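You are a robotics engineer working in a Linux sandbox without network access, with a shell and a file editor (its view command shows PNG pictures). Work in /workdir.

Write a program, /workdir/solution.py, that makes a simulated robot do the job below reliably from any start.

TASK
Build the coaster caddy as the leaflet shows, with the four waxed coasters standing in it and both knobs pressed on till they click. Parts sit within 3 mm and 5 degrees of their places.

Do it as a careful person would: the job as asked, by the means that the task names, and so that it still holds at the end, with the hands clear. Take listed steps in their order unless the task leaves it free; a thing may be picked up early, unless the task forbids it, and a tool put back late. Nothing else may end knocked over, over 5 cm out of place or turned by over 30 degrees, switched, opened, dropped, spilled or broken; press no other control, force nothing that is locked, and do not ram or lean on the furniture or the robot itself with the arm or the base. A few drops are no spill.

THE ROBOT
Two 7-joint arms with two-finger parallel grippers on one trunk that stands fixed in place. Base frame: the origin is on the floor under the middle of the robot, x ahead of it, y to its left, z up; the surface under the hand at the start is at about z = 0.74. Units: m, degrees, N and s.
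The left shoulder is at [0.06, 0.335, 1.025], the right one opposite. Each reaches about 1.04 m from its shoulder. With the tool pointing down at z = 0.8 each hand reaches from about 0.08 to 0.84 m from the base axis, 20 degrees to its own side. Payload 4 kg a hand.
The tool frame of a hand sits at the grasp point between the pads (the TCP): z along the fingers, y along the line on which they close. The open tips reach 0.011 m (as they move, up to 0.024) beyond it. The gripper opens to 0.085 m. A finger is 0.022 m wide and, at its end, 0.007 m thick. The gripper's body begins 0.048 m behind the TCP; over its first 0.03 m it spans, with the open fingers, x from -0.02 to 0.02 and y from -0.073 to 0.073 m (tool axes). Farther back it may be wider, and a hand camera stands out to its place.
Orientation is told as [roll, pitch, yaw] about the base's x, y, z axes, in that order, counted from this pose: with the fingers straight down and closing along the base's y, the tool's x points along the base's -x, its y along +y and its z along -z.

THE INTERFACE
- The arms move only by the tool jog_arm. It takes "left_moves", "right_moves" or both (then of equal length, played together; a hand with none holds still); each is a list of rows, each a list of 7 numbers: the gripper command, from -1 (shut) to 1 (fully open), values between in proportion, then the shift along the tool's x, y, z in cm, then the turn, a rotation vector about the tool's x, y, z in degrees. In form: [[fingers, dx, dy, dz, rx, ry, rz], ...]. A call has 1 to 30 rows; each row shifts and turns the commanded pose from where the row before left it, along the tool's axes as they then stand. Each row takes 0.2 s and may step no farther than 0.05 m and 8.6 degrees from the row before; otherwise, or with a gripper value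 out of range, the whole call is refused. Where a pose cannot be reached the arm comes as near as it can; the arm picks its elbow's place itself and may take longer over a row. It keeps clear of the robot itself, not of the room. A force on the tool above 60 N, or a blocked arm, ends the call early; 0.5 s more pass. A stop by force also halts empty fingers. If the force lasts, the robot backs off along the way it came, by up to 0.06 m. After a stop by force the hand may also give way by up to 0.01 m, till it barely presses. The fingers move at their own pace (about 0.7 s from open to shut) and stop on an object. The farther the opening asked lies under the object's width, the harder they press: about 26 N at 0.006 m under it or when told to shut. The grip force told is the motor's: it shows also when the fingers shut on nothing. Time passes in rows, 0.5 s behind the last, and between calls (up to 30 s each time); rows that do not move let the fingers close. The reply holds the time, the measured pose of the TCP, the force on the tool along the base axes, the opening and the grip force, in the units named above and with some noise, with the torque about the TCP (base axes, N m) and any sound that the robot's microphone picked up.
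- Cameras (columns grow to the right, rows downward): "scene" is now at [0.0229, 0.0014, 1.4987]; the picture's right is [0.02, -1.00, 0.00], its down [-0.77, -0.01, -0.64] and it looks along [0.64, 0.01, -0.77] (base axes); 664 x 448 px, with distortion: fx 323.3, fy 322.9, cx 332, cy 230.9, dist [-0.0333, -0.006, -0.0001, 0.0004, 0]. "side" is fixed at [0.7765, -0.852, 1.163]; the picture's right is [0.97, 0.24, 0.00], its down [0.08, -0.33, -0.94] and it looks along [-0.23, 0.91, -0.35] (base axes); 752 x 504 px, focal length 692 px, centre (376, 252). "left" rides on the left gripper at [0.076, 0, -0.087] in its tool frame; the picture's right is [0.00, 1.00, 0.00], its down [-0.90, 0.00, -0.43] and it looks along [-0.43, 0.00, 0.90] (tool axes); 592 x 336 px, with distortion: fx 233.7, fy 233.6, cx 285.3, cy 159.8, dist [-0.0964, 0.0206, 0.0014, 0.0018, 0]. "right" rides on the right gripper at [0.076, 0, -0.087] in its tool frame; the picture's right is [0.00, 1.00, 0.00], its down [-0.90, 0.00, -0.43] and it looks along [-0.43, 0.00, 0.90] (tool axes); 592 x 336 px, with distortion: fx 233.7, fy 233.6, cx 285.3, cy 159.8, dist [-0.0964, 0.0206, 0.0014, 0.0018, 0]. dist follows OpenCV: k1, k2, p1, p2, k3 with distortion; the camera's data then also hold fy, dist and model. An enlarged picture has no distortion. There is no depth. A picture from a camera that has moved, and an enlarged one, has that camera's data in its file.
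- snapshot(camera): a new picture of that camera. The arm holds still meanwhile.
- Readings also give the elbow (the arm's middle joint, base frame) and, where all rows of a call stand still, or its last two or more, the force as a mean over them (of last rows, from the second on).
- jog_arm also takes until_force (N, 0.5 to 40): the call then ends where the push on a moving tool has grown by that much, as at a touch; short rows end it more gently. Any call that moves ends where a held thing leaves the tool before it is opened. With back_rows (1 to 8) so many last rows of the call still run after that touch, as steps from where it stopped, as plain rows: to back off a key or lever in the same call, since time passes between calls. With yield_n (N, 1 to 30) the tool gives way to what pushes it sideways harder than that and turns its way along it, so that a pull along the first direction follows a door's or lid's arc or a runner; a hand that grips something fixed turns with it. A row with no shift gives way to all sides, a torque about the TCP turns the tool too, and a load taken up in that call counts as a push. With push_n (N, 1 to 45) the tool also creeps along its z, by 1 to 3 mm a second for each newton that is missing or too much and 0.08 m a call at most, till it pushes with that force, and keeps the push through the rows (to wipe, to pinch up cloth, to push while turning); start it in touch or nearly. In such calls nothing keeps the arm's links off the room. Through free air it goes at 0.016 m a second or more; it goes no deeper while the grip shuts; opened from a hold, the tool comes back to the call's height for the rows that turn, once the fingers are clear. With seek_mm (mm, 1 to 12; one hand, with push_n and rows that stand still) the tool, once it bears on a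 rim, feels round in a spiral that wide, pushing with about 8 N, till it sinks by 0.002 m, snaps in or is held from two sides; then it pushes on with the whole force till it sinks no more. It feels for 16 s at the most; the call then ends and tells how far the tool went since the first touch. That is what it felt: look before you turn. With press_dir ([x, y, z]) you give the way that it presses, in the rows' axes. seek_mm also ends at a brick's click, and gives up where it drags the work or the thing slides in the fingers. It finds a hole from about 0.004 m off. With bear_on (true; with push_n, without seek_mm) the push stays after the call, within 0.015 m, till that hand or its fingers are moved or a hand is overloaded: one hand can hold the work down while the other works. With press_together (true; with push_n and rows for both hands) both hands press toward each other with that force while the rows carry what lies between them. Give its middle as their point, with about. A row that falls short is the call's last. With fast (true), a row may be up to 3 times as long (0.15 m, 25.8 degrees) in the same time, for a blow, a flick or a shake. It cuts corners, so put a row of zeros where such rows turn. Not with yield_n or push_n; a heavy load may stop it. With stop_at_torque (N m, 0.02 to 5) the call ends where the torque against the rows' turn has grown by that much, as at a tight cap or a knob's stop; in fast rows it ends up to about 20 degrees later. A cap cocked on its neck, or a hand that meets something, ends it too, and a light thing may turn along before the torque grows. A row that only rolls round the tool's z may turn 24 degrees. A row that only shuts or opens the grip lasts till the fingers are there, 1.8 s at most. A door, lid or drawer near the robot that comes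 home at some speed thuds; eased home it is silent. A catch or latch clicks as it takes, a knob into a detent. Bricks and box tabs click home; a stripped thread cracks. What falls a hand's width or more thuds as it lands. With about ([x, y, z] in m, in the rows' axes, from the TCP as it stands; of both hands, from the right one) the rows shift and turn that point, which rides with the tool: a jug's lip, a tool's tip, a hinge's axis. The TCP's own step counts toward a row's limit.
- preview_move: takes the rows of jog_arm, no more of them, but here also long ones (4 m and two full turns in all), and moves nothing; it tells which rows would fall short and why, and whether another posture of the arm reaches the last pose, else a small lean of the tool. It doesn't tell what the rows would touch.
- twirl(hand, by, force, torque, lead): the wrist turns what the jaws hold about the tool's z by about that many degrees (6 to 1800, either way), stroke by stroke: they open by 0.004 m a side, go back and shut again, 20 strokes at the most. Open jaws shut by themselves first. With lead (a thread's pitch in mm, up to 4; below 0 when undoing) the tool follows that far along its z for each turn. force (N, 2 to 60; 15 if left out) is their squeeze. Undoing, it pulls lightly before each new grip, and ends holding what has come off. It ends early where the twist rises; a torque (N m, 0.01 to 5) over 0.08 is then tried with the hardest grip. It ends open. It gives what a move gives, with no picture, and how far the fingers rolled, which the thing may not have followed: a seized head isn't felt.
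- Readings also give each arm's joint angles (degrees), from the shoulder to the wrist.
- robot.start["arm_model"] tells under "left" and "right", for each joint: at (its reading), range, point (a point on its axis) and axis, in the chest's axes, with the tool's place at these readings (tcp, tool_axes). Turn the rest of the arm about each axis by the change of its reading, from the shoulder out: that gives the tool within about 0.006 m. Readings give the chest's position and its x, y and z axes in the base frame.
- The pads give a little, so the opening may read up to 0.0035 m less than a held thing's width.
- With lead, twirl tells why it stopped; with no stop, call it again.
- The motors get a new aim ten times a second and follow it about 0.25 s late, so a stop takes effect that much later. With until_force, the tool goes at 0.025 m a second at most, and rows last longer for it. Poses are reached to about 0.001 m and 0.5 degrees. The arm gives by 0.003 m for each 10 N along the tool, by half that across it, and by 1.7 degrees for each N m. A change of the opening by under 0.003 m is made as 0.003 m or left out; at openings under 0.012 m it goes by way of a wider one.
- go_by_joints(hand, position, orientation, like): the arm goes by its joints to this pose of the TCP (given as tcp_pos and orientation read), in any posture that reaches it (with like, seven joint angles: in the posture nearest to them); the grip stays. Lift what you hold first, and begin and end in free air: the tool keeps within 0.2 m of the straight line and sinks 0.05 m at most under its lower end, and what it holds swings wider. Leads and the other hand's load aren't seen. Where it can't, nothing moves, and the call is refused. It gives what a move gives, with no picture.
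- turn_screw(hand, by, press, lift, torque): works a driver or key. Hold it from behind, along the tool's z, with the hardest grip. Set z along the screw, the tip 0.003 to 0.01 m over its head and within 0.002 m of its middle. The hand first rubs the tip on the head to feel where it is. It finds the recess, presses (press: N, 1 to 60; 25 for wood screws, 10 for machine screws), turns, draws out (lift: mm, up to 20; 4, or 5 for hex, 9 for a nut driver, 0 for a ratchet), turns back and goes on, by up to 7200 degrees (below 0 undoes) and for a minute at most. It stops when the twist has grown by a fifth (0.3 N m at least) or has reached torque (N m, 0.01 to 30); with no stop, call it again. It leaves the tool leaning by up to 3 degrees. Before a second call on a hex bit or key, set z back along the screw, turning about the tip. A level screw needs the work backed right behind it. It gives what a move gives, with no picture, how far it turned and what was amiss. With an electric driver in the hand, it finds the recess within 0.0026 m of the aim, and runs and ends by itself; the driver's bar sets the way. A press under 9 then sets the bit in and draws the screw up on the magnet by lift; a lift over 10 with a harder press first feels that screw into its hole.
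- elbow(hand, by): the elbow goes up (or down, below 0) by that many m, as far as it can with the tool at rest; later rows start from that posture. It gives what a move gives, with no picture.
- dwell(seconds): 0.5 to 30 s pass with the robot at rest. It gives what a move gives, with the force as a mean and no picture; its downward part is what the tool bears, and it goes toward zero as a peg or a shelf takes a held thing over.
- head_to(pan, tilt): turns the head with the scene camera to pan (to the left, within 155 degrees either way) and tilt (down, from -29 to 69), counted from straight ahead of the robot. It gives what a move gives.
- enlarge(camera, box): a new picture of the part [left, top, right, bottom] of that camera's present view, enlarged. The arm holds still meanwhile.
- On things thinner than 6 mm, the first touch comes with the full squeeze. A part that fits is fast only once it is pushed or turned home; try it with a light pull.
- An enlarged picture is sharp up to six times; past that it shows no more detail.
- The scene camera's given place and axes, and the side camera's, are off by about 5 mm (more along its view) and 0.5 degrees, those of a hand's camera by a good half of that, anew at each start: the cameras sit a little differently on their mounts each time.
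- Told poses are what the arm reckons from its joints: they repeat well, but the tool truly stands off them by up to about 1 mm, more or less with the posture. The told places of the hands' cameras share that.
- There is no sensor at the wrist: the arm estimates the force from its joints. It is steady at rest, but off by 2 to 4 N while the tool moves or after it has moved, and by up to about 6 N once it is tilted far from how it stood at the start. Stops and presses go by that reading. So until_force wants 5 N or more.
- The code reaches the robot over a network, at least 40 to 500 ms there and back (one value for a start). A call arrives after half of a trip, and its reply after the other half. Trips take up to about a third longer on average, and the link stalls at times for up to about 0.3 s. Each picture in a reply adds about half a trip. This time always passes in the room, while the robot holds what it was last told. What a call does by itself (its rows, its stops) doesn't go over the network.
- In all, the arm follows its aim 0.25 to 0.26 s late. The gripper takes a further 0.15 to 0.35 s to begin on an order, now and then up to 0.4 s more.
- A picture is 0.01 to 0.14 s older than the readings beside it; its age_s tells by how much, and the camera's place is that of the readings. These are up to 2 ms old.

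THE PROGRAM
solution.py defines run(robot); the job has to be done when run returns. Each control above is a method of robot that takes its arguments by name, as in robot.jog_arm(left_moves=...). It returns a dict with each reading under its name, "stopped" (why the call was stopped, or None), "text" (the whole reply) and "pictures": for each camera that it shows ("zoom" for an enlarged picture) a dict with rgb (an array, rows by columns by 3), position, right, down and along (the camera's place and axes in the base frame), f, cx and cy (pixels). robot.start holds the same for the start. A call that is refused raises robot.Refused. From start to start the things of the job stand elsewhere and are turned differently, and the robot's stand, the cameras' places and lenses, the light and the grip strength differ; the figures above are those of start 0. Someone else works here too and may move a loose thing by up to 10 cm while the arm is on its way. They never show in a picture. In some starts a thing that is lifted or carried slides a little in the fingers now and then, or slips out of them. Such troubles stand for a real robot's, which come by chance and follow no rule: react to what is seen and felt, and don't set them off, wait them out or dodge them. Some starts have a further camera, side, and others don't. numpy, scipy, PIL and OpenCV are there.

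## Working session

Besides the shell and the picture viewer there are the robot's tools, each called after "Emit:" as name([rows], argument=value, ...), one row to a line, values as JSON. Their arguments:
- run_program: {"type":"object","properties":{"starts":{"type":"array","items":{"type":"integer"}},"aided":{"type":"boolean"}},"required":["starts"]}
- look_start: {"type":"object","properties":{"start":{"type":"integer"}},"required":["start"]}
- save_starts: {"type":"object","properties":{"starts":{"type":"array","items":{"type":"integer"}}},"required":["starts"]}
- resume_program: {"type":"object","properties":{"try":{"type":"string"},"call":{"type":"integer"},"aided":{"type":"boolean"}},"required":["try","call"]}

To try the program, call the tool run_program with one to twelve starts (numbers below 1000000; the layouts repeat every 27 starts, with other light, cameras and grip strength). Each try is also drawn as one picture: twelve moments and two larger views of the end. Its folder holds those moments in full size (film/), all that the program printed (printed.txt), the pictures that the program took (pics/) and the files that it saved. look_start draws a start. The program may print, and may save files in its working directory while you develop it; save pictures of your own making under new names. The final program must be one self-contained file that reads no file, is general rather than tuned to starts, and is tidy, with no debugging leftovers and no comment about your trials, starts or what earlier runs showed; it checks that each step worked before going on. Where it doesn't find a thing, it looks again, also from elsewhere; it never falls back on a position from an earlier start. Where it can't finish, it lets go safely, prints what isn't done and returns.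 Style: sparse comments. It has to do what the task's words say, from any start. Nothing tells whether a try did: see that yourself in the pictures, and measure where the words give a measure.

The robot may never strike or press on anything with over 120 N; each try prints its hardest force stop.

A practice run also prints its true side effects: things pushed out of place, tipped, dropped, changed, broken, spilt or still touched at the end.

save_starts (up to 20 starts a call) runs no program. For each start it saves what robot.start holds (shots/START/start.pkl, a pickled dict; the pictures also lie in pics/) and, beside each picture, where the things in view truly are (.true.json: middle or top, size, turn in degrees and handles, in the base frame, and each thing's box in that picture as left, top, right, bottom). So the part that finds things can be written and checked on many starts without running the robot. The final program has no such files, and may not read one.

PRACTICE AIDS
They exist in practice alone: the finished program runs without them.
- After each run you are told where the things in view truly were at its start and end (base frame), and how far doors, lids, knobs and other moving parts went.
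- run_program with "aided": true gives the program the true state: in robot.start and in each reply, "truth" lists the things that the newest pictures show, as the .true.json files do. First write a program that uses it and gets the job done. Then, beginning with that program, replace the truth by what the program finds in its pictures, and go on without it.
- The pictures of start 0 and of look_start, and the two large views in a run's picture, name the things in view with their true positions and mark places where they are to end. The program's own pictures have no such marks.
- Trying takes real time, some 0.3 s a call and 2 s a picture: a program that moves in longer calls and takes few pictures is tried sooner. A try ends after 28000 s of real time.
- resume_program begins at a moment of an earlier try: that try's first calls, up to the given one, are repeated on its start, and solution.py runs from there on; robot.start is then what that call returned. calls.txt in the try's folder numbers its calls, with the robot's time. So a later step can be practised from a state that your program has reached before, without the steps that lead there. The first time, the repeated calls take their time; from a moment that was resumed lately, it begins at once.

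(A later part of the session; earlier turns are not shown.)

```bash
cd /workdir; wc -l dev/p*.py; cat dev/p1_geom.py dev/p2_vision.py
```

```text
   352 dev/p1_geom.py
   434 dev/p2_vision.py
   271 dev/p3_arm.py
   418 dev/p4_kit.py
   709 dev/p5_job.py
    46 dev/plan_test.py
  2230 total
"""Builds the coaster caddy: end pieces, rails, coasters, handle bar, knobs.

Parts are found by fitting their edges to pictures. Lengths are in m and angles in
degrees; only the drawings of the kit and of the hand are in mm.
"""
from dataclasses import dataclass, field, replace
from functools import cached_property, lru_cache, partial
from itertools import islice, product

import cv2
import numpy as np
from scipy import ndimage, sparse
from scipy.spatial import ConvexHull
from scipy.spatial.transform import Rotation

MM = 1e-3
TABLE = 0.74
DOWN = np.diag([-1.0, 1.0, -1.0, 1.0])
UP = np.array([0.0, 0.0, 1.0])
RANDOM = np.random.default_rng(0)


class Trouble(Exception):
    """A step didn't work."""


class Lost(Trouble):
    """A part was looked for everywhere in vain."""


# ---------------------------------------------------------------- poses

def pose(p=(0, 0, 0), yaw=0.0, pitch=0.0, roll=0.0):
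    T = np.eye(4)
    T[:3, :3] = Rotation.from_euler("xyz", [roll, pitch, yaw], degrees=True).as_matrix()
    T[:3, 3] = p
    return T


def twist(v):
    """The pose for a shift (m) and a rotation vector (radians)."""
    T = np.eye(4)
    T[:3, :3] = Rotation.from_rotvec(v[3:]).as_matrix()
    T[:3, 3] = v[:3]
    return T


def untwist(T):
    return np.r_[T[:3, 3], Rotation.from_matrix(T[:3, :3]).as_rotvec()]


def inverse(T):
    return np.linalg.inv(T)


def apply(T, points):
    return np.asarray(points, float) @ T[:3, :3].T + T[:3, 3]


def shifted(T, by):
    T = T.copy()
    T[:3, 3] += by
    return T


def raised(T, by):
    return shifted(T, by * UP)


def turning(a, b):
    """The least turn that takes one direction to another."""
    axis = np.cross(a, b)
    return twist(np.r_[0, 0, 0, unit(axis) * np.arctan2(norm(axis), np.dot(a, b))])


def heading(T):
    return np.degrees(np.arctan2(-T[0, 1], T[1, 1]))


def wrap(angle):
    return (angle + 180) % 360 - 180


def norm(v):
    return np.linalg.norm(v, axis=-1)


def unit(v):
    return v / np.maximum(norm(v), 1e-12)[..., None]


def gap(A, B):
    """Distance and angle between two poses."""
    v = untwist(inverse(A) @ B)
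    return norm(v[:3]), np.degrees(norm(v[3:]))


# ---------------------------------------------------------------- shapes

EDGE = np.dtype([("at", float, 3), ("along", float, 3), ("n1", float, 3), ("n2", float, 3),
                 ("bevel", float), ("smooth", bool), ("share", float)])


class Solid:
    """A convex body: its planes, and points along its edges."""

    def __init__(self, planes, wire):
        self.planes, self.wire = planes, wire
        self.centre = (wire.min(0) + wire.max(0)) / 2
        self.radius = norm(wire - self.centre).max()

    @classmethod
    def around(cls, corners):
        points = np.asarray(corners, float) * MM
        hull = ConvexHull(points)
        wire = [points[hull.vertices]]
        for a, b, _, _ in hull_edges(hull):
            wire.append(np.linspace(a, b, int(norm(b - a) / 0.006) + 2)[1:-1])
        return cls(np.unique(hull.equations.round(7), axis=0), np.vstack(wire))

    def moved(self, T):
        normals = self.planes[:, :3] @ T[:3, :3].T
        return Solid(np.c_[normals, self.planes[:, 3] - normals @ T[:3, 3]], apply(T, self.wire))

    def distance(self, points):
        return (points @ self.planes[:, :3].T + self.planes[:, 3]).max(1)

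    def hides(self, points, eye):
        near = points @ self.planes[:, :3].T + self.planes[:, 3]
        far = self.planes[:, :3] @ eye + self.planes[:, 3]
        with np.errstate(divide="ignore", invalid="ignore"):
            cross = near / (near - far)
        enter = np.where(near > 0, np.where(far < 0, cross, 2.0), 0.0).max(1)
        leave = np.where((near <= 0) & (far > 0), cross, 1.0).min(1)
        return enter < leave


def hull_edges(hull):
    for i, face in enumerate(hull.simplices):
        for k, j in enumerate(hull.neighbors[i]):
            n1, n2 = hull.equations[i, :3], hull.equations[j, :3]
            if j > i and n1 @ n2 < 0.99999:
                a, b = hull.points[np.delete(face, k)]
                yield a, b, n1, n2


def edge(a, b, n1, n2, bevel=0.0, smooth=False):
    length = norm(b - a)
    count = max(1, int(length / 0.004))
    marks = np.zeros(count, EDGE)
    marks["at"] = a + np.outer((np.arange(count) + 0.5) / count, b - a)
    marks["along"], marks["n1"], marks["n2"] = (b - a) / length, n1, n2
    marks["bevel"], marks["smooth"] = bevel * MM, smooth
    marks["share"] = min(1.0, length / 0.004) / np.sqrt(count)
    return marks


class Shape:
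    """Solids, which hide and obstruct, and marks along the edges that show in pictures."""

    def __init__(self, solids=(), marks=()):
        self.solids = list(solids)
        self.marks = np.concatenate([np.zeros(0, EDGE), *marks])

    def __add__(self, other):
        return Shape(self.solids + other.solids, [self.marks, other.marks])

    def moved(self, T):
        marks = self.marks.copy()
        marks["at"] = apply(T, marks["at"])
        for name in ("along", "n1", "n2"):
            marks[name] = marks[name] @ T[:3, :3].T
        return Shape([s.moved(T) for s in self.solids], [marks])

    def points(self):
        return np.vstack([s.wire for s in self.solids])

    def distance(self, points):
        return np.min([s.distance(points) for s in self.solids], 0)

    def middle(self):
        return (self.points().min(0) + self.points().max(0)) / 2

    def bottom(self, T):
        return apply(T, self.points())[:, 2].min()

    def reach(self):
        return norm(self.points() - self.middle()).max()

    def apart(self, A, B):
        """The farthest that one of its points moves between two poses."""
        return norm(apply(A, self.points()) - apply(B, self.points())).max()


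def lift_outline(outline, level, axis):
    return np.insert(np.asarray(outline, float), axis, level, axis=1)


def slab(outline, lo, hi, axis=2):
    corners = np.vstack([lift_outline(outline, lo, axis), lift_outline(outline, hi, axis)])
    return Shape([Solid.around(corners)])


def rims(outline, lo, hi, axis=2, bevel=0.6, hole=False):
    """The edges of an anticlockwise outline drawn out from lo to hi, or the mouth of a hole."""
    flat = np.asarray(outline, float)
    run = unit(np.roll(flat, -1, 0) - flat)
    out = lift_outline(run[:, ::-1] * [1, -1], 0, axis) * (-1 if hole else 1)
    low, high = (lift_outline(flat, level, axis) * MM for level in (lo, hi))
    cap, marks = np.eye(3)[axis], []
    for i in range(len(flat)):
        marks.append(edge(high[i], high[(i + 1) % len(flat)], cap, out[i], bevel))
        if hole:
            continue
        marks.append(edge(low[i], low[(i + 1) % len(flat)], -cap, out[i], bevel))
        if run[i - 1, 0] * run[i, 1] > run[i - 1, 1] * run[i, 0]:
            marks.append(edge(low[i], high[i], out[i - 1], out[i], smooth=out[i - 1] @ out[i] > 0.8))
    return Shape(marks=marks)


def prism(outline, lo, hi, axis=2, bevel=0.6):
    return slab(outline, lo, hi, axis) + rims(outline, lo, hi, axis, bevel)


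def rectangle(x0, x1, y0, y1):
    return [(x0, y0), (x1, y0), (x1, y1), (x0, y1)]


def circle(radius, x=0.0, sides=16):
    turn = np.arange(sides) * 2 * np.pi / sides
    return np.c_[x + radius * np.cos(turn), radius * np.sin(turn)]


def rounded(half_x, half_y, radius):
    return [(sx * (half_x - radius) + radius * np.cos(a), sy * (half_y - radius) + radius * np.sin(a))
            for k, (sx, sy) in enumerate([(1, 1), (-1, 1), (-1, -1), (1, -1)])
            for a in np.radians(90 * k + np.array([0, 30, 60, 90]))]


def mirrored(half):
    return half + [(-x, z) for x, z in reversed(half)]


def lathe(profile):
    corners = np.vstack([lift_outline(circle(r), z, 2) for r, z in profile])
    marks = [edge(*e, smooth=True) for e in hull_edges(ConvexHull(corners * MM))]
    return Shape([Solid.around(corners)], marks)


def column(place, radius, top):
    return slab(circle(radius / MM), 0, top / MM).moved(pose((*place[:2], 0)))


def total(shapes):
    return sum(shapes, Shape())


def clearance(one, other, limit=0.03):
    """The least distance between two shapes, told only up to the limit."""
    if not one.solids or not other.solids:
        return limit
    centres = [np.array([s.centre for s in shape.solids]) for shape in (one, other)]
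    radii = [np.array([s.radius for s in shape.solids]) for shape in (one, other)]
    bound = norm(centres[0][:, None] - centres[1]) - radii[0][:, None] - radii[1]
    for i, j in zip(*np.nonzero(bound < limit)):
        a, b = one.solids[i], other.solids[j]
        if b.distance(a.centre[None])[0] - a.radius < limit:
            limit = min(limit, a.distance(b.wire).min(), b.distance(a.wire).min())
    return limit


# ---------------------------------------------------------------- the kit
# Each part has x along its length, y through its gripped width and z up.

def draw_base():
    pockets = [rectangle(x - 8, x + 8, -48.1, 48.1) for x in (-39, -13, 13, 39)]
    pockets += [rectangle(x - 6.4, x + 6.4, -25.4, 25.4) for x in (-66, 66)]
    return prism(rounded(86, 68, 5), -20, 0) + total(rims(p, 0, 0, bevel=1.1, hole=True) for p in pockets)


def draw_end():
    side = [(25, -13.5), (25, 0), (67, 0), (67, 36), (60.5, 36), (60.5, 24), (49.5, 24), (49.5, 36),
            (43.5, 42), (15, 112), (15, 132)]
    pieces = [rectangle(-25, 25, -13.5, 0), rectangle(-67, 67, 0, 24), rectangle(60.5, 67, 24, 36),
              rectangle(-67, -60.5, 24, 36), mirrored(side[6:9]), mirrored(side[8:10]), mirrored(side[9:])]
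    peg = lathe([(4.5, 132), (4.5, 153), (3.5, 154)])
    return total(slab(p, -6, 6, 1) for p in pieces) + rims(mirrored(side), -6, 6, 1) + peg


def draw_rail():
    side = [(59.5, 0), (59.5, 8), (72.5, 8), (72.5, 0), (84, 0), (84, 22)]
    return slab(rectangle(-84, 84, 0, 22), -5, 5, 1) + rims(mirrored(side), -5, 5, 1)


def draw_coaster():
    wood = prism(rectangle(-47.5, 47.5, 0, 95), -7.5, 4.5, 1, 0.8)
    cork = prism(rectangle(-46.5, 46.5, 1, 94), 4.5, 7.5, 1, 0.0)
    shape = wood + cork
    return Shape(shape.solids, [shape.marks[abs(shape.marks["at"][:, 1] - 0.0045) > 1e-6]])


def draw_bar():
    holes = [rims(circle(5, x, 12), 12, 12, bevel=0.8, hole=True) for x in (-66, 66)]
    return prism(rounded(82, 13, 8), 0, 12) + total(holes)


SHAPES = {"base": draw_base(), "end piece": draw_end(), "rail": draw_rail(), "coaster": draw_coaster(),
          "handle bar": draw_bar(), "knob": lathe([(10, 0), (10, 16), (8, 20), (4, 22)]),
          "rack": prism(rounded(57, 89, 5), -20, 0), "stand": prism(rounded(57, 51, 5), -20, 0),
          "leaflet": prism([(0, 0), (193, 0), (134, 265)], -210, 210, 0, 0.0)}


def finger_length(opening):
    """How far the tips reach beyond the TCP."""
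    return np.sqrt(0.057 ** 2 - (opening / 2 - 0.0063) ** 2) - 0.033


@lru_cache(maxsize=None)
def draw_hand(opening):
    """The gripper, its camera and the wrist in the tool frame, at an opening in whole mm."""
    y, z = opening / 2, finger_length(opening * MM) / MM - 24
    pivot = np.array([57 + opening * 0.12, -66 - opening * 0.2])
    outlines = [(11, rectangle(y, y + 6.5, z - 13.5, z + 24)),
                (7.5, [(y, z - 20), (y + 13, z - 20), (y + 13, z + 12), (y + 11, z + 17.5), (y, z + 17.5)]),
                (13.5, [(y + 1, z - 17), (y + 15, z - 16), (y + 31, z - 22), (y + 28, z - 33), (y + 1, z - 30)]),
                (19.5, [(y + 1, z - 24), (y + 13, z - 24), (19, -84), (7, -84)]),
                (17, [(y + 20, z - 30), (y + 31, z - 24), pivot + (7, 0), pivot + (0, -7), (35, -82), (33, -60)])]
    parts = [slab(np.array(o, float) * [side, 1], -half, half, 0) for side in (1, -1) for half, o in outlines]
    camera = [(65, -93), (87, -83), (98, -106), (77, -116)]
    parts += [slab(mirrored([(19, -49), (42, -80), (38, -102)]), -17, 17, 0),
              slab(circle(39, sides=8), -160, -100), slab(circle(48, sides=8), -330, -160),
              slab(rectangle(-55, -30, -14, 14), -121, -83), slab(rectangle(20, 82, -46, 46), -185, -150),
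              slab(camera, -14, 14, 1), slab([(38, -120), (75, -103), (77, -112), (38, -129)], -6, 6, 1)]
    return total(parts)


def hand_shape(opening):
    return draw_hand(int(round(opening / MM)))


def finger_shape(opening):
    return Shape(hand_shape(opening).solids[:10])


def draw_pads():
    """The edges of the fully open pads that the hand's camera sees best."""
    outline = [(-11, -26.5), (11, -26.5), (11, 8.5), (8.5, 11), (-8.5, 11), (-11, 8.5)]
    pads = total(prism(outline, lo, lo + 5.2, 1, 0.0) for lo in (43.8, -49))
    rubber = total(prism(outline, lo, lo + 1.3, 1, 0.0) for lo in (42.5, -43.8))
    x, y, z = rubber.marks["at"].T / MM
    grey, dark = pads.marks["at"][:, 0] > 10.9 * MM, (abs(y) < 42.6) & (z > -14) & (x < 8.5)
    return Shape(pads.solids + rubber.solids, [pads.marks[grey], rubber.marks[dark]])


# ---------------------------------------------------------------- pictures

BENCH = np.array([(x, y, TABLE) for x in np.arange(0.16, 1.0, 0.007) for y in np.arange(-0.66, 0.46, 0.007)])


def camera_pose(position, right, down, along):
    T = pose(position)
    T[:3, :3] = Rotation.from_matrix(np.transpose([right, down, along])).as_matrix()
    return T


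def tones_of(rgb):
    """Brightness, redness and yellowness, such that their differences don't depend on the light."""
    r, g, b = np.moveaxis(np.log(rgb), -1, 0)
    return np.stack([g, 2 * (r - g), g - b], -1)


class Picture:
    def __init__(self, data, T=None, hand=Shape()):
        self.data, self.hand = data, hand
        self.T = camera_pose(data["position"], data["right"], data["down"], data["along"]) if T is None else T
        self.focal = np.array([data["f"], data.get("fy") or data["f"]])
        self.middle = np.array([data["cx"], data["cy"]]) - 0.5
        self.lens = np.zeros(5) if data.get("dist") is None else np.asarray(data["dist"], float)
        self.rgb = cv2.GaussianBlur(np.asarray(data["rgb"], np.float32), (0, 0), 0.7) + 8
        self.size = np.array(self.rgb.shape[1::-1])
        self.tones = tones_of(self.rgb)

    @property
    def eye(self):
        return self.T[:3, 3]

    def project(self, points):
        v = (points - self.eye) @ self.T[:3, :3]
        depth = np.maximum(v[..., 2], 1e-3)
        x, y = v[..., 0] / depth, v[..., 1] / depth
        k1, k2, p1, p2, k3 = self.lens
        r = np.minimum(x * x + y * y, 2.5)
        gain = 1 + r * (k1 + r * (k2 + r * k3))
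        bent = [x * gain + 2 * p1 * x * y + p2 * (r + 2 * x * x), y * gain + p1 * (r + 2 * y * y) + 2 * p2 * x * y]
        return np.stack(bent, -1) * self.focal + self.middle

    def rays(self, pixels):
        flat = cv2.undistortPoints(((pixels - self.middle) / self.focal)[:, None], np.eye(3), self.lens)[:, 0]
        return np.c_[flat, np.ones(len(flat))] @ self.T[:3, :3].T

    def inside(self, pixels, margin=3):
        return ((pixels >= margin) & (pixels <= self.size - 1 - margin)).all(-1)
< truncated lines 410-512 >
...INTER_LINEAR, borderMode=cv2.BORDER_REPLICATE) for p in parts])


# ---------------------------------------------------------------- fitting

def spread(x, y, z, roll, pitch, yaw):
    """Standard deviations of a pose along its own axes, from mm and degrees."""
    return np.maximum(np.r_[np.array([x, y, z]) * MM, np.radians([roll, pitch, yaw])], 1e-6)


@dataclass
class Guess:
    """A shape at a pose that a fit may change by about its spread."""
    shape: Shape
    T: np.ndarray
    spread: np.ndarray
    change: np.ndarray = field(default_factory=lambda: np.zeros(6))
    support: float = 0.0
    match: float = 0.0
    seen: int = 0
    score: float = 0.0

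    def placed(self):
        return self.shape.moved(self.T)


def measure(picture, T, placed, screens, window):
    """For each visible mark: pixels per twist of T, then its edge's offset and strength, noise, window and share."""
    marks = picture.visible(placed, screens)
    if not len(marks):
        return np.zeros((0, 11))
    at, axes = marks["at"], T[:3, :3]
    size = picture.pixel_size(at)
    width = np.maximum(window / size, 1.2)
    across, found, strength = picture.edges_near(marks, min(np.ceil(2 * np.median(width)), 40))
    best = np.arange(len(marks)), (np.sqrt(strength) * np.exp(-0.5 * (found / width[:, None]) ** 2)).argmax(1)
    here = picture.project(at)
    slopes = np.stack([((picture.project(at + d) - here) * across).sum(1) / 1e-4 for d in np.eye(3) * 1e-4], 1)
    return np.c_[slopes @ axes, np.cross(at - T[:3, 3], slopes) @ axes, found[best], strength[best],
                 np.hypot(0.25, 0.00025 / size), width, marks["share"]]


def fit(pictures, guess, screens=Shape(), reach=0.004):
    """Moves the guess till its edges lie on the pictures' edges."""
    prior = guess.spread ** -2.0
    for window in [reach * 0.55 ** k for k in range(9) if reach * 0.55 ** k > 0.001] + [0.001, 0.0008]:
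        placed = guess.placed()
        table = np.vstack([measure(picture, guess.T, placed, screens, window) for picture in pictures])
        levers, (found, strength, noise, width, share) = table[:, :6], table[:, 6:].T
        clear = strength ** 2 / (strength ** 2 + 0.03 ** 2)
        move = np.zeros(6)
        for soft in (3.0, 2.0, 1.5, 1.5):
            miss = (found - levers @ move) / (soft * np.maximum(noise, width / 3))
            weight = clear * share / noise ** 2 / (1 + miss ** 2) ** 2
            move = np.linalg.solve(levers.T @ (levers * weight[:, None]) + np.diag(prior),
                                   levers.T @ (weight * found) - prior * guess.change)
        guess.T, guess.change = guess.T @ twist(move), guess.change + move
    guess.seen = len(table)
    if guess.seen:
        guess.support = np.mean((strength > 0.02) & (abs(found) < 2.5 * noise))
        guess.match = np.average(clear * np.exp(-0.25 * (found / noise) ** 2), weights=share)
    return guess


def search(picture, shape, T, span, turn, screens=Shape(), step=0.002):
    """The shift in T's own x and y, and the turn about its z, that best lay the shape on edges."""
    layers = widened(picture.edges, max(1.5, step / picture.pixel_size(T[:3, 3])))
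    grid = np.arange(-int(span / step), int(span / step) + 1) * step
    shifts = np.array([(x, y, 0.0) for x in grid for y in grid if np.hypot(x, y) <= span]) @ T[:3, :3].T
    angle = np.degrees(1.5 * step / max(norm(shape.marks["at"][:, :2]).max(), step))
    best = (0.0, T)
    for yaw in np.arange(-int(turn / angle), int(turn / angle) + 1) * angle:
        turned = T @ pose(yaw=yaw)
        marks = picture.visible(shape.moved(turned), screens)
        if len(marks) < 6:
            continue
        marks = marks[::1 + len(marks) // 160]
        layer = direction_of(*picture.normals(marks)[2].T)
        pixels = picture.project(marks["at"] + shifts[:, None]).round().astype(int)
        x, y = np.clip(pixels, 0, picture.size - 1).transpose(2, 0, 1)
        scores = (layers[layer, y, x] * picture.inside(pixels)) @ marks["share"] / marks["share"].sum()
        if scores.max() > best[0]:
            best = (scores.max(), shifted(turned, shifts[scores.argmax()]))
    return best


def probes(shape, off=0.013, level=True):
    """Points inside a shape, and a level ring or a whole shell round it."""
    corners = shape.points()
    cloud = np.random.default_rng(0).uniform(corners.min(0) - 0.02, corners.max(0) + 0.02, (6000, 3))
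    core = cloud[shape.distance(cloud) < -0.002][:60]
    if level:
        cloud[:, 2] = core[:, 2].mean()
    return core, cloud[abs(shape.distance(cloud) - off) < 0.003][:40]


def likeness(picture, image, points, places):
    pixels = picture.project(points + places[:, None])
    return (sample(image, pixels) * picture.inside(pixels, 0)).mean(1)


def detect(picture, shape, wood, rest, screens, body=None, turn=180):
    """The best fit of a shape that lies anywhere on the bench as rest shows, or None.

    The body is the part of the shape that is made of that wood. Its colour
    proposes poses, and the edges judge them.
    """
    image = picture.without(picture.woods[wood], screens)
    core, ring = probes((body or shape).moved(rest))
    places = BENCH - (0, 0, TABLE)
    pixels = picture.project(places + core.mean(0))
    near = sample(cv2.dilate(image, np.ones((9, 9))), pixels[None])[0]
    places = places[(near > 0.5) & picture.inside(pixels)]
    proposals = []
    for yaw in np.arange(0, turn, 6) if len(places) else []:
        R = pose(yaw=yaw)
        scores = likeness(picture, image, apply(R, core), places) - 0.6 * likeness(picture, image, apply(R, ring), places)
        proposals += [(scores[i], pose(places[i], yaw)) for i in np.argsort(-scores)[:40] if scores[i] > 0.3]
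    best, tried = None, []
    for _, P in sorted(proposals, key=lambda proposal: -proposal[0]):
        if len(tried) < 5 and all(d > 0.02 or 20 < a < turn - 20 for d, a in (gap(P, Q) for Q in tried)):
            tried.append(P)
            guess = refit(picture, shape, P @ rest, screens, 0.012, 8 if turn > 6 else 0)
            colour = likeness(picture, image, apply(guess.T @ inverse(rest), core), np.zeros((1, 3)))[0]
            guess.score = guess.support * colour
            if guess.seen > 8 and guess.score > (best.score if best else 0.4):
                best = guess
    return best


def refit(picture, shape, T, screens, span, turn):
    """Fits a shape that lies level, within this span and turn of T."""
    upright = pose(T[:3, 3])
    guess = Guess(shape.moved(inverse(upright) @ T), upright, spread(5, 5, 0.7, 0.2, 0.2, 2 if turn else 0))
    if span:
        guess.T = search(picture, guess.shape, upright, span, turn, screens)[1]
    fit([picture], guess, screens, 0.003)
    guess.shape, guess.T = shape, pose((*guess.T[:2, 3], T[2, 3]), heading(guess.T)) @ inverse(upright) @ T
    return guess


def shown(picture, shape, screens):
    """The share of a placed shape that nothing hides."""
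    core = probes(shape)[0]
    return np.mean(picture.inside(picture.project(core), 10) & ~picture.hidden(core, screens))


def wood_share(picture, shape, wood, screens):
    core = probes(shape)[0]
    core = core[picture.inside(picture.project(core)) & ~picture.hidden(core, screens)]
    return likeness(picture, picture.woods[wood], core, np.zeros((1, 3)))[0] if len(core) > 5 else 0.0


class Watch:
    """The outline of a held part's ends as it shows just after the grasp."""

    def __init__(self, picture, placed, screens):
        marks = picture.visible(placed, screens)
        view = picture.eye - marks["at"]
        marks = marks[(marks["n1"] * view).sum(1) * (marks["n2"] * view).sum(1) < 0]
        pixels, _, across = picture.normals(marks)
        sink = ((picture.project(marks["at"] - MM * UP) - pixels) * across).sum(1)
        inward = ((picture.project(marks["at"] - MM * (marks["n1"] + marks["n2"])) - pixels) * across).sum(1)
        _, found, strength = picture.edges_near(marks, 3)
        best = np.arange(len(marks)), strength.argmax(1)
        self.ends = Shape(marks=[marks]).moved(inverse(picture.T))
        self.at, self.sink, self.inward = found[best], sink, np.sign(inward)
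        self.weight = (sink * self.inward > 0.5) * abs(sink) * marks["share"] * ramp(strength[best], 0.03, 0.1)

    def slid(self, picture, allowed):
        """Whether a later picture shows that they have sunk by more than the allowed mm."""
        if self.weight.sum() < 0.3:
            return False
        marks = self.ends.moved(picture.T).marks
        across, found, strength = picture.edges_near(marks, 14)
        sunk = (found - self.at[:, None]) / np.where(self.weight > 0, self.sink, 1)[:, None]
        edge_there = (strength * ((sunk > -1.5) & (sunk < allowed))).max(1) > 0.03
        within = picture.project(marks["at"]) + across * (self.at + allowed * self.sink + 2 * self.inward)[:, None]
        wood_there = sample(picture.woods["pale"] + picture.woods["walnut"], within[None])[0]
        return min(np.average(there, weights=self.weight) for there in (edge_there, wood_there)) < 0.25


class Evidence:
    """Rates many poses of a part at once, by the edges and the wood in a picture that known things don't explain."""

    def __init__(self, picture, shape, wood, screens, same_wood):
        self.picture, self.depth = picture, picture.depth(screens).ravel()
        known, marks = np.zeros_like(picture.edges), picture.visible(screens, Shape())
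        pixels, along, across = picture.normals(marks)
        for turn, step in product((-1, 0, 1), (-1.3, 0, 1.3)):
            x, y = np.clip(pixels + step * along, 0, picture.size - 1).round().astype(int).T
            known[(direction_of(*across.T) + turn) % 8, y, x] = 1
        self.edges = picture.edges * (1 - 0.8 * np.array([cv2.dilate(layer, np.ones((5, 5))) for layer in known]))
        wood = cv2.morphologyEx(picture.woods[wood], cv2.MORPH_CLOSE, np.ones((7, 7)))
        self.new = cv2.erode(picture.without(wood, same_wood), np.ones((3, 3)))
        self.wood = np.maximum(wood, ramp(picture.rgb[..., 1], 55, 40))  # shaded faces have no colour
        weights = np.cumsum(shape.marks["share"] * np.where(shape.marks["smooth"], 0.1, 1.0))
        marks = shape.marks[np.searchsorted(weights, np.linspace(0.5, 71.5, 72) / 72 * weights[-1])]
        self.at, self.along, self.n1, self.n2 = (marks[name].T.astype(np.float32) for name in ("at", "along", "n1", "n2"))
        self.sharp = ~marks["smooth"]

    def focus(self, blur):
        layers = widened(self.edges, blur)
        self.layers = (layers - cv2.GaussianBlur(layers.mean(0), (0, 0), 8) - 0.1).ravel()
        wood, new = widened([self.wood, self.new], blur + 3)
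        self.colour = (wood - 1 + 0.15 * new).ravel()

    def rate(self, poses):
        picture = self.picture
        seen = (inverse(picture.T) @ poses).astype(np.float32)
        R, t = seen[:, :3, :3], seen[:, :3, 3:]
        (x, y, z), (u, v, w) = (R @ self.at + t).swapaxes(0, 1), (R @ self.along).swapaxes(0, 1)
        eye = -(R * t).sum(1)
        f1, f2 = (eye @ n > (n * self.at).sum(0) for n in (self.n1, self.n2))
        x, y = x / np.maximum(z, 0.01), y / np.maximum(z, 0.01)
        r = np.minimum(x * x + y * y, 2.5)
        gain = 1 + r * (float(picture.lens[0]) + r * float(picture.lens[1]))
        i, j = ((a * gain * float(f) + float(c + 0.5)).astype(np.int32) for a, f, c in zip((x, y), picture.focal, picture.middle))
        width, height = picture.size.tolist()
        index = (j * width + i).clip(0, width * height - 1)
        free = (i > 0) & (i < width) & (j > 0) & (j < height) & (z < self.depth.take(index) + 0.004)
        edge = self.layers.take(direction_of(v - y * w, x * w - u) * (width * height) + index)
        facing = (f1 ^ f2) | (f1 & self.sharp)
        return (self.colour.take(index) * free).mean(1) + (edge * (facing & free)).sum(1) / (facing.sum(1) + 2)


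def climb(evidence, poses):
    """The best poses that random steps from these lead to, best first."""
    rate = lambda poses: np.concatenate([sum(e.rate(part) for e in evidence) for part in np.array_split(poses, len(poses) // 500 + 1)])
    for blur, keep, rounds in ((6, 3000, 15), (4, 1000, 50), (2.5, 250, 100), (1.5, 60, 100)):
        for e in evidence:
            e.focus(blur)
        scores = rate(poses)
        order = np.argsort(-scores)
        cells = np.floor(poses[order, :3, 1:].reshape(-1, 9) / np.tile((0.3, 0.3, 0.008), 3))
        order = order[np.sort(np.unique(cells, axis=0, return_index=True)[1])[:keep]]
        poses, scores = poses[order], scores[order]
        for _ in range(rounds):
            steps = RANDOM.normal(size=(len(poses), 6)) * (RANDOM.random((len(poses), 6)) < 0.5) * spread(*[blur] * 6)
            tries = poses.copy()
            tries[:, :3, 3] += (poses[:, :3, :3] @ steps[:, :3, None])[..., 0]
            tries[:, :3, :3] = poses[:, :3, :3] @ Rotation.from_rotvec(steps[:, 3:]).as_matrix()
            new = rate(tries)
            poses[new > scores], scores = tries[new > scores], np.maximum(scores, new)
    return poses[np.argsort(-scores)]


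def locate(pictures, shape, wood, starts, screens, same_wood):
    """The best fit of a part that lies in any way, from pictures of several sides and poses to start from."""
    centre = pose(shape.middle())
    centred = shape.moved(inverse(centre))
    evidence = [Evidence(picture, centred, wood, screens, same_wood) for picture in pictures]

    def tried(T):
        guess = fit(pictures, Guess(centred, T, spread(5, 5, 5, 8, 5, 5)), screens, 0.003)
        guess.score = np.mean([e.rate(guess.T[None]) for e in evidence]) * guess.match ** 0.5
        return guess

    chosen = []
    for T in climb(evidence, starts @ centre):
        chosen += [T] if len(chosen) < 6 and all(centred.apart(T, other) > 0.005 for other in chosen) else []
    guesses = sorted(map(tried, chosen), key=lambda guess: -guess.score)
    guesses += [tried(guess.T @ pose(yaw=yaw, roll=roll)) for guess, yaw, roll in product(guesses[:2], (0, 180), range(0, 360, 45))]
    best = max(guesses, key=lambda guess: guess.score)
    best.shape, best.T = shape, best.T @ inverse(centre)
    return best


def engraving(pictures, T, screens):
    """For the two faces of a coaster, how much of a pattern shows there; None for a hidden face."""
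    grid = np.array([(x, 0, z) for x in range(-36, 37, 2) for z in range(12, 84, 2)]) * MM
    amounts = []
    for side in (-1, 1):
        face, best = apply(T, grid + (0, side * 0.0075, 0)), (0.25, None)
        for picture in pictures:
            pixels = picture.project(face)
            free = picture.inside(pixels) & ~picture.hidden(face, screens)
            view = free.mean() * unit(picture.eye - face.mean(0)) @ T[:3, 1] * side
            if view > best[0]:
                best = (view, np.ptp(np.percentile(sample(picture.tones, pixels[None, free])[0, :, 0], (10, 80))))
        amounts.append(best[1])
    return amounts
```

```bash
cd /workdir; cat dev/p3_arm.py
```

```text
# ---------------------------------------------------------------- the arms

CAMERA = camera_pose((0.076, 0, -0.087), (0, 1, 0), (-0.903, 0, -0.43), (-0.43, 0, 0.903))
OPEN = 0.085
TIP = 0.024
UPPER_ARM, FOREARM = 0.421, 0.314
STRIDE = 0.01
SLACK = spread(0.7, 0.7, 0.7, 0.3, 0.3, 0.3)  # between the commanded and the reached pose


def tool(p, yaw, lean=0.0):
    """A tool pose; a lean above 0 tips the wrist toward the camera's side."""
    return pose(p, yaw, -lean) @ DOWN


def wrist(T):
    return T[:3, 3] - 0.31 * T[:3, 2]


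def drawn_back(T, by):
    """The tool lifted so that the pads stay in their planes."""
    return shifted(T, by * unit(UP - T[:3, 1] * T[2, 1]))


def touching(T, point, way):
    """The tool, turned as T, where its shut fingers meet a point when they come this way."""
    way, half = way @ T[:3, :3], np.array([0.008, 0.0065])
    corner = np.r_[np.clip(0.1 * way[:2], -half, half), TIP - 0.003] + 0.003 * unit(way * (1, 0, 1))
    return shifted(T, point - apply(T, corner))


def swing_of(T):
    return untwist(turning(-UP, T[:3, 2]))[3:]


def yaw_of(T):
    """The tool's yaw once it is swung back to point down."""
    return np.degrees(np.arctan2(-T[1, 0] - T[0, 1], T[1, 1] - T[0, 0]))


def line(A, B, step, turn=7.0):
    """The poses on the straight way from A to B, without A."""
    distance, angle = gap(A, B)
    count = int(max(1, np.ceil(distance / step), np.ceil(angle / turn)))
    v = untwist(inverse(A) @ B)
    return [A @ twist(v * k / count) for k in range(1, count + 1)]


def paced(poses, step):
    """The same way in even steps, without its first pose."""
    effort = np.cumsum([0.0] + [max(d / step, a / 7.0, 1e-6) for d, a in map(gap, poses, poses[1:])])
    at = np.interp(np.linspace(0, effort[-1], int(effort[-1]) + 2)[1:], effort, np.arange(len(poses)))
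    below = np.minimum(at.astype(int), len(poses) - 2)
    return [poses[i] @ twist(untwist(inverse(poses[i]) @ poses[i + 1]) * (s - i)) for i, s in zip(below, at)]


def rows_along(start, path, command):
    """Rows count to two decimals, so each makes up for the rounding of those before it."""
    rows, units = [], np.repeat((0.01, np.pi / 180), 3)
    for T in path:
        row = (untwist(inverse(start) @ T) / units).round(2)
        start = start @ twist(row * units)
        rows.append([command] + row.tolist())
    return rows


class Relief:
    """A height map of obstacles round a level frame, each with its margin to the sides."""
    CELL, HALF, OVER = 0.002, 400, 0.018

    def __init__(self, frame, off_bench, *groups):
        self.frame, self.off_bench = frame, off_bench
        self.top = np.zeros((2 * self.HALF,) * 2, np.float32)
        for shape, margin in groups:
            top = np.zeros_like(self.top)
            for solid in shape.solids:
                inside = np.zeros(top.shape, np.uint8)
                cv2.fillConvexPoly(inside, cv2.convexHull(self.cells(solid.wire)[:, ::-1].astype(np.int32)), 1)
                i, j = np.nonzero(inside)
                under = apply(frame, np.c_[i - self.HALF, j - self.HALF, 0 * i] * self.CELL)[:, :2]
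                roof = solid.planes[solid.planes[:, 2] > 0.05]
                top[i, j] = np.maximum(top[i, j], (-(under @ roof[:, :2].T + roof[:, 3]) / roof[:, 2]).min(1))
            disc = cv2.getStructuringElement(cv2.MORPH_ELLIPSE, (2 * round(margin / self.CELL) + 1,) * 2)
            self.top = np.maximum(self.top, cv2.dilate(top, disc))

    def cells(self, points):
        return np.round(apply(inverse(self.frame), points)[..., :2] / self.CELL).astype(int) + self.HALF

    def levels(self, points, places):
        """How high these points must be lifted to pass over it, when shifted to each of a grid of places."""
        points = points[np.argsort(points[:, 2])]
        cells = self.cells(points + places[0, 0])
        skip = round(STRIDE / self.CELL)
        rows, columns = (skip * np.arange(n) for n in places.shape[:2])
        level = np.zeros(places.shape[:2])
        for n in np.unique(cells // (2, 2), axis=0, return_index=True)[1]:
            strip = self.top.take(cells[n, 0] + rows, 0, mode="clip").take(cells[n, 1] + columns, 1, mode="clip")
            level = np.maximum(level, strip - points[n, 2])
        return level + self.OVER


class Arm:
    def __init__(self, robot, side):
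        self.robot, self.side = robot, side
        self.sign = 1 if side == "left" else -1
        self.shoulder = np.array([0.06, 0.335 * self.sign, 1.025])
        self.rest = tool((0.13, 0.75 * self.sign, 1.08), 130 * self.sign)
        self.home = tool((0.47, 0.22 * self.sign, 1.14), 150 * self.sign)
        self.command, self.stuck, self.clicked = 1.0, False, False
        self.camera, self.camera_match = CAMERA, 0.0
        self.note(robot.start)
        self.aim = self.T

    def note(self, reply):
        roll, pitch, yaw = reply[self.side + "_orientation"]
        self.T = pose(reply[self.side + "_tcp_pos"], yaw, pitch, roll) @ DOWN
        self.width = reply[self.side + "_gripper_width"]
        self.force = np.array(reply[self.side + "_force"])
        self.joints = reply[self.side + "_joint angles"]
        self.reply, text = reply, reply["text"]
        if "snap" in text or "pop" in text:  # a catch takes, or comes undone
            self.clicked = text.rfind("snap") > text.rfind("pop")

    def azimuth(self, T):
        x, y, _ = wrist(T) - self.shoulder
        return np.degrees(np.arctan2(y, x))

    def winding(self, T, about=165):
        """The tool's yaw against the arm's own direction; the wrist turns through 0 to 360."""
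        turn = self.sign * (yaw_of(T) - self.azimuth(T))
        return about + wrap(turn - about)

    def strain(self, T):
        """0 well within reach, 1 at its limit."""
        reach = wrist(T) - self.shoulder
        distance, turn = norm(reach), self.winding(T)
        bend = np.arccos(np.clip((distance ** 2 + FOREARM ** 2 - UPPER_ARM ** 2) / (2 * distance * FOREARM), -1, 1))
        rise = np.arcsin(reach[2] / distance) - bend
        fold = np.degrees(np.arccos(np.r_[unit(reach[:2]) * np.cos(rise), np.sin(rise)] @ T[:3, 2]))
        return max(0.0, (distance - 0.67) / 0.055, (0.34 - distance) / 0.07, (10 - turn) / 28, (turn - 310) / 40,
                   (fold - 98) / 16, (25 - fold) / 25, (0.22 - norm(wrist(T)[:2])) / 0.12)

    def lifting_strain(self, T):
        return max(self.strain(T), self.strain(raised(T, 0.08)))

    def turns(self, A, B, shares, from_here, loaded=True):
        """Orientations between those of A and B, the way that the wrist can turn. A load stays upright."""
        turn_a = self.winding(A, 180 - self.joints[6]) if from_here else self.winding(A)
        yaws = self.azimuth(A) + self.sign * turn_a, self.azimuth(B) + self.sign * self.winding(B)
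        turns = []
        for s in shares:
            yaw = yaws[0] + s * (yaws[1] - yaws[0])
            a, b = (apply(pose(yaw=loaded * (yaw - own)), swing_of(T)) for T, own in zip((A, B), yaws))
            turns.append(twist(np.r_[0, 0, 0, a + s * (b - a)]) @ tool((0, 0, 0), yaw))
        return turns

    def sweep(self, A, B):
        """The poses from A to B, round the shoulder."""
        ends = np.array([wrist(A), wrist(B)]) - self.shoulder
        shares = np.linspace(0, 1, 25)
        places = ends[0] + np.outer(shares, ends[1] - ends[0])
        places[:, :2] = unit(places[:, :2]) * np.maximum(norm(places[:, :2]), min(0.32, *norm(ends[:, :2])))[:, None]
        turns = self.turns(A, B, shares, True, False)
        return paced([shifted(R, p + self.shoulder - wrist(R)) for R, p in zip(turns, places)], 0.035)

    def lowest_way(self, A, B, hand, load, relief, from_here):
        """The way from A to over B that keeps a load low over a relief, and over the bench.

        Returns its poses, how many of them lead up to its last roomy place, and its cost.
        """
        fine = self.turns(A, B, np.linspace(0, 1, 9), from_here)
        turns = self.turns(A, B, np.linspace(0, 1, int(8 * gap(*fine[:2])[1] / 7) + 2), from_here)
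        frame = pose((*B[:2, 3], 0), heading(relief.frame))
        start = apply(inverse(frame), A[:3, 3])[:2] / STRIDE
        first = np.floor(np.minimum(start, 0)).astype(int) - 22
        size = np.ceil(np.maximum(start, 0)).astype(int) + 23 - first
        places = apply(frame, np.pad((np.moveaxis(np.indices(size), 0, -1) + first) * STRIDE, ((0, 0), (0, 0), (0, 1))))
        level = np.array([relief.levels(apply(R, (hand + load).points()), places) for R in turns])
        level[1:-1] = ndimage.maximum_filter(level, (1, 3, 3))[1:-1]
        roomy = ndimage.maximum_filter(level, (1, 3, 3))
        reach = np.array([norm(places + z[..., None] * UP + wrist(R) - self.shoulder) for R, z in zip(turns, level)])
        brink = np.array([relief.off_bench(places + apply(R, load.middle())) for R in turns]) + 0.06
        toll = 1 + ((level + roomy) / 2 - level.min()) / 0.03
        toll += (np.maximum(abs(reach - 0.51) - 0.15, 0) / 0.02) ** 2 + (np.maximum(brink, 0) / 0.02) ** 2
        index = np.arange(level.size).reshape(level.shape)
        links = []
        for move in product((0, 1), (-1, 0, 1), (-1, 0, 1)):
            here, there = (tuple(slice(max(m, 0), n + min(m, 0)) for m, n in zip(way, level.shape)) for way in (-np.array(move), move))
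            cost = STRIDE * norm(np.array(move)) * (toll[here] + toll[there]) / 2 + abs(level[here] - level[there])
            links += [np.c_[cost.ravel(), index[there].ravel(), index[here].ravel()]] if any(move) else []
        cost, there, here = np.vstack(links).T
        graph = sparse.csr_matrix((cost, (there.astype(int), here.astype(int))), (level.size,) * 2)
        left, onward = sparse.csgraph.dijkstra(graph, indices=index[(-1, *-first)], return_predecessors=True)
        i, j = np.floor(start).astype(int) - first
        nodes = [min(index[0, i:i + 2, j:j + 2].ravel(), key=lambda node: left[node] + level.flat[node])]
        while onward[nodes[-1]] >= 0:
            nodes.append(onward[nodes[-1]])
        k, i, j = np.unravel_index(nodes, level.shape)
        need = ndimage.maximum_filter1d(level[k, i, j], 3)
        need[0], need[-1] = max(need[0], A[2, 3]), max(need[-1], B[2, 3])
        count = np.arange(len(nodes))
        z = (need - 0.012 * abs(count[:, None] - count)).max(1)
        way = [shifted(turns[k[n]], places[i[n], j[n]] + z[n] * UP) for n in count]
        rise = line(A, raised(A, z[0] - A[2, 3]), 0.006)
        return rise + way, len(rise) + max(count[roomy[k, i, j] < z + 0.002], default=0) + 1, left[nodes[0]]

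    def can_follow(self, path):
        pieces = np.array_split(np.arange(len(path)), min(len(path), 29))
        path = [path[max(piece, key=lambda i: self.strain(path[i]))] for piece in pieces] + path[-1:]
        try:
            reply = self.robot.preview_move(**{self.side + "_moves": rows_along(self.aim, path, self.command)})
        except self.robot.Refused:
            return False
        return "fall short" not in reply["text"]

    def jog(self, path, bearing=False, **options):
        """One call. Its rows count from the commanded pose, followed here as aim; a tool that bears on something lags it."""
        self.note(self.robot.jog_arm(**{self.side + "_moves": rows_along(self.aim, path, self.command)}, **options))
        lag = untwist(inverse(self.T) @ path[-1])
        if "row's line" in self.reply["text"]:
            way = [T for A, B in zip([self.aim] + path, path) for T in line(A, B, 0.0003)]
            nearest = min(way, key=lambda T: norm(T[:3, 3] - self.T[:3, 3]))
            self.aim = self.T @ twist(np.clip(untwist(inverse(self.T) @ nearest), -SLACK, SLACK))
        elif self.reply["stopped"] or (norm(lag[:3]) > 0.004 and not bearing):
            self.aim = self.T
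        elif bearing or "until_force" in options or gap(self.aim, path[-1])[0] < 0.001:
            self.aim = path[-1]
        else:
            self.aim = self.T @ twist(np.clip(0.7 * lag, -SLACK, SLACK))
        return self.reply["stopped"]

    def follow(self, path, **options):
        """Goes through these poses; returns why it stopped early, or None."""
        for first in range(0, len(path), 27):
            chunk = path[first:first + 27]
            chunk = (line(self.aim, chunk[0], 0.048, 8.3) + chunk[1:])[:30]
            stopped = self.jog(chunk, **options)
            self.stuck = "out of reach" in self.reply["text"]
            if stopped or self.stuck:
                return stopped or "the pose is out of reach"
        return None

    def tangled(self):
        return self.stuck or self.joints[1] < -12 or abs(self.joints[2]) > 90

    def go_home(self):
        self.note(self.robot.go_by_joints(hand=self.side, position=self.home[:3, 3].tolist(), orientation=[0, 0, 150 * self.sign],
                                          like=[15, 16, 0, 72, 0, 92, 15]))
        self.aim, self.stuck = self.T, False

    def grip(self, opening):
        self.command = float(np.clip(2 * opening / OPEN - 1, -1, 1))
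        self.jog([self.aim] * 2)

    def look(self):
        self.note(self.robot.dwell(seconds=0.5))
        data = self.robot.snapshot(camera=self.side)["pictures"][self.side]
        self.calibrate(data)
        return Picture(data, self.T @ self.camera, finger_shape(self.width).moved(self.T))

    def calibrate(self, data):
        """Finds how the camera sits on the hand from the open pads, till they have shown clearly."""
        if self.width < OPEN - 0.001 or self.camera_match > 0.8:
            return
        pads, picture = draw_pads().moved(inverse(CAMERA)), Picture(data, pose())
        for shift in product((0, -0.004, 0.004), (0, -0.004, 0.004), (0, -0.007, 0.007)):
            found = fit([picture], Guess(pads, pose(shift), spread(2.2, 2.2, 6, 0.17, 0.17, 0.17)), reach=0.003)
            if found.match > self.camera_match:
                self.camera, self.camera_match = CAMERA @ inverse(found.T), found.match
```

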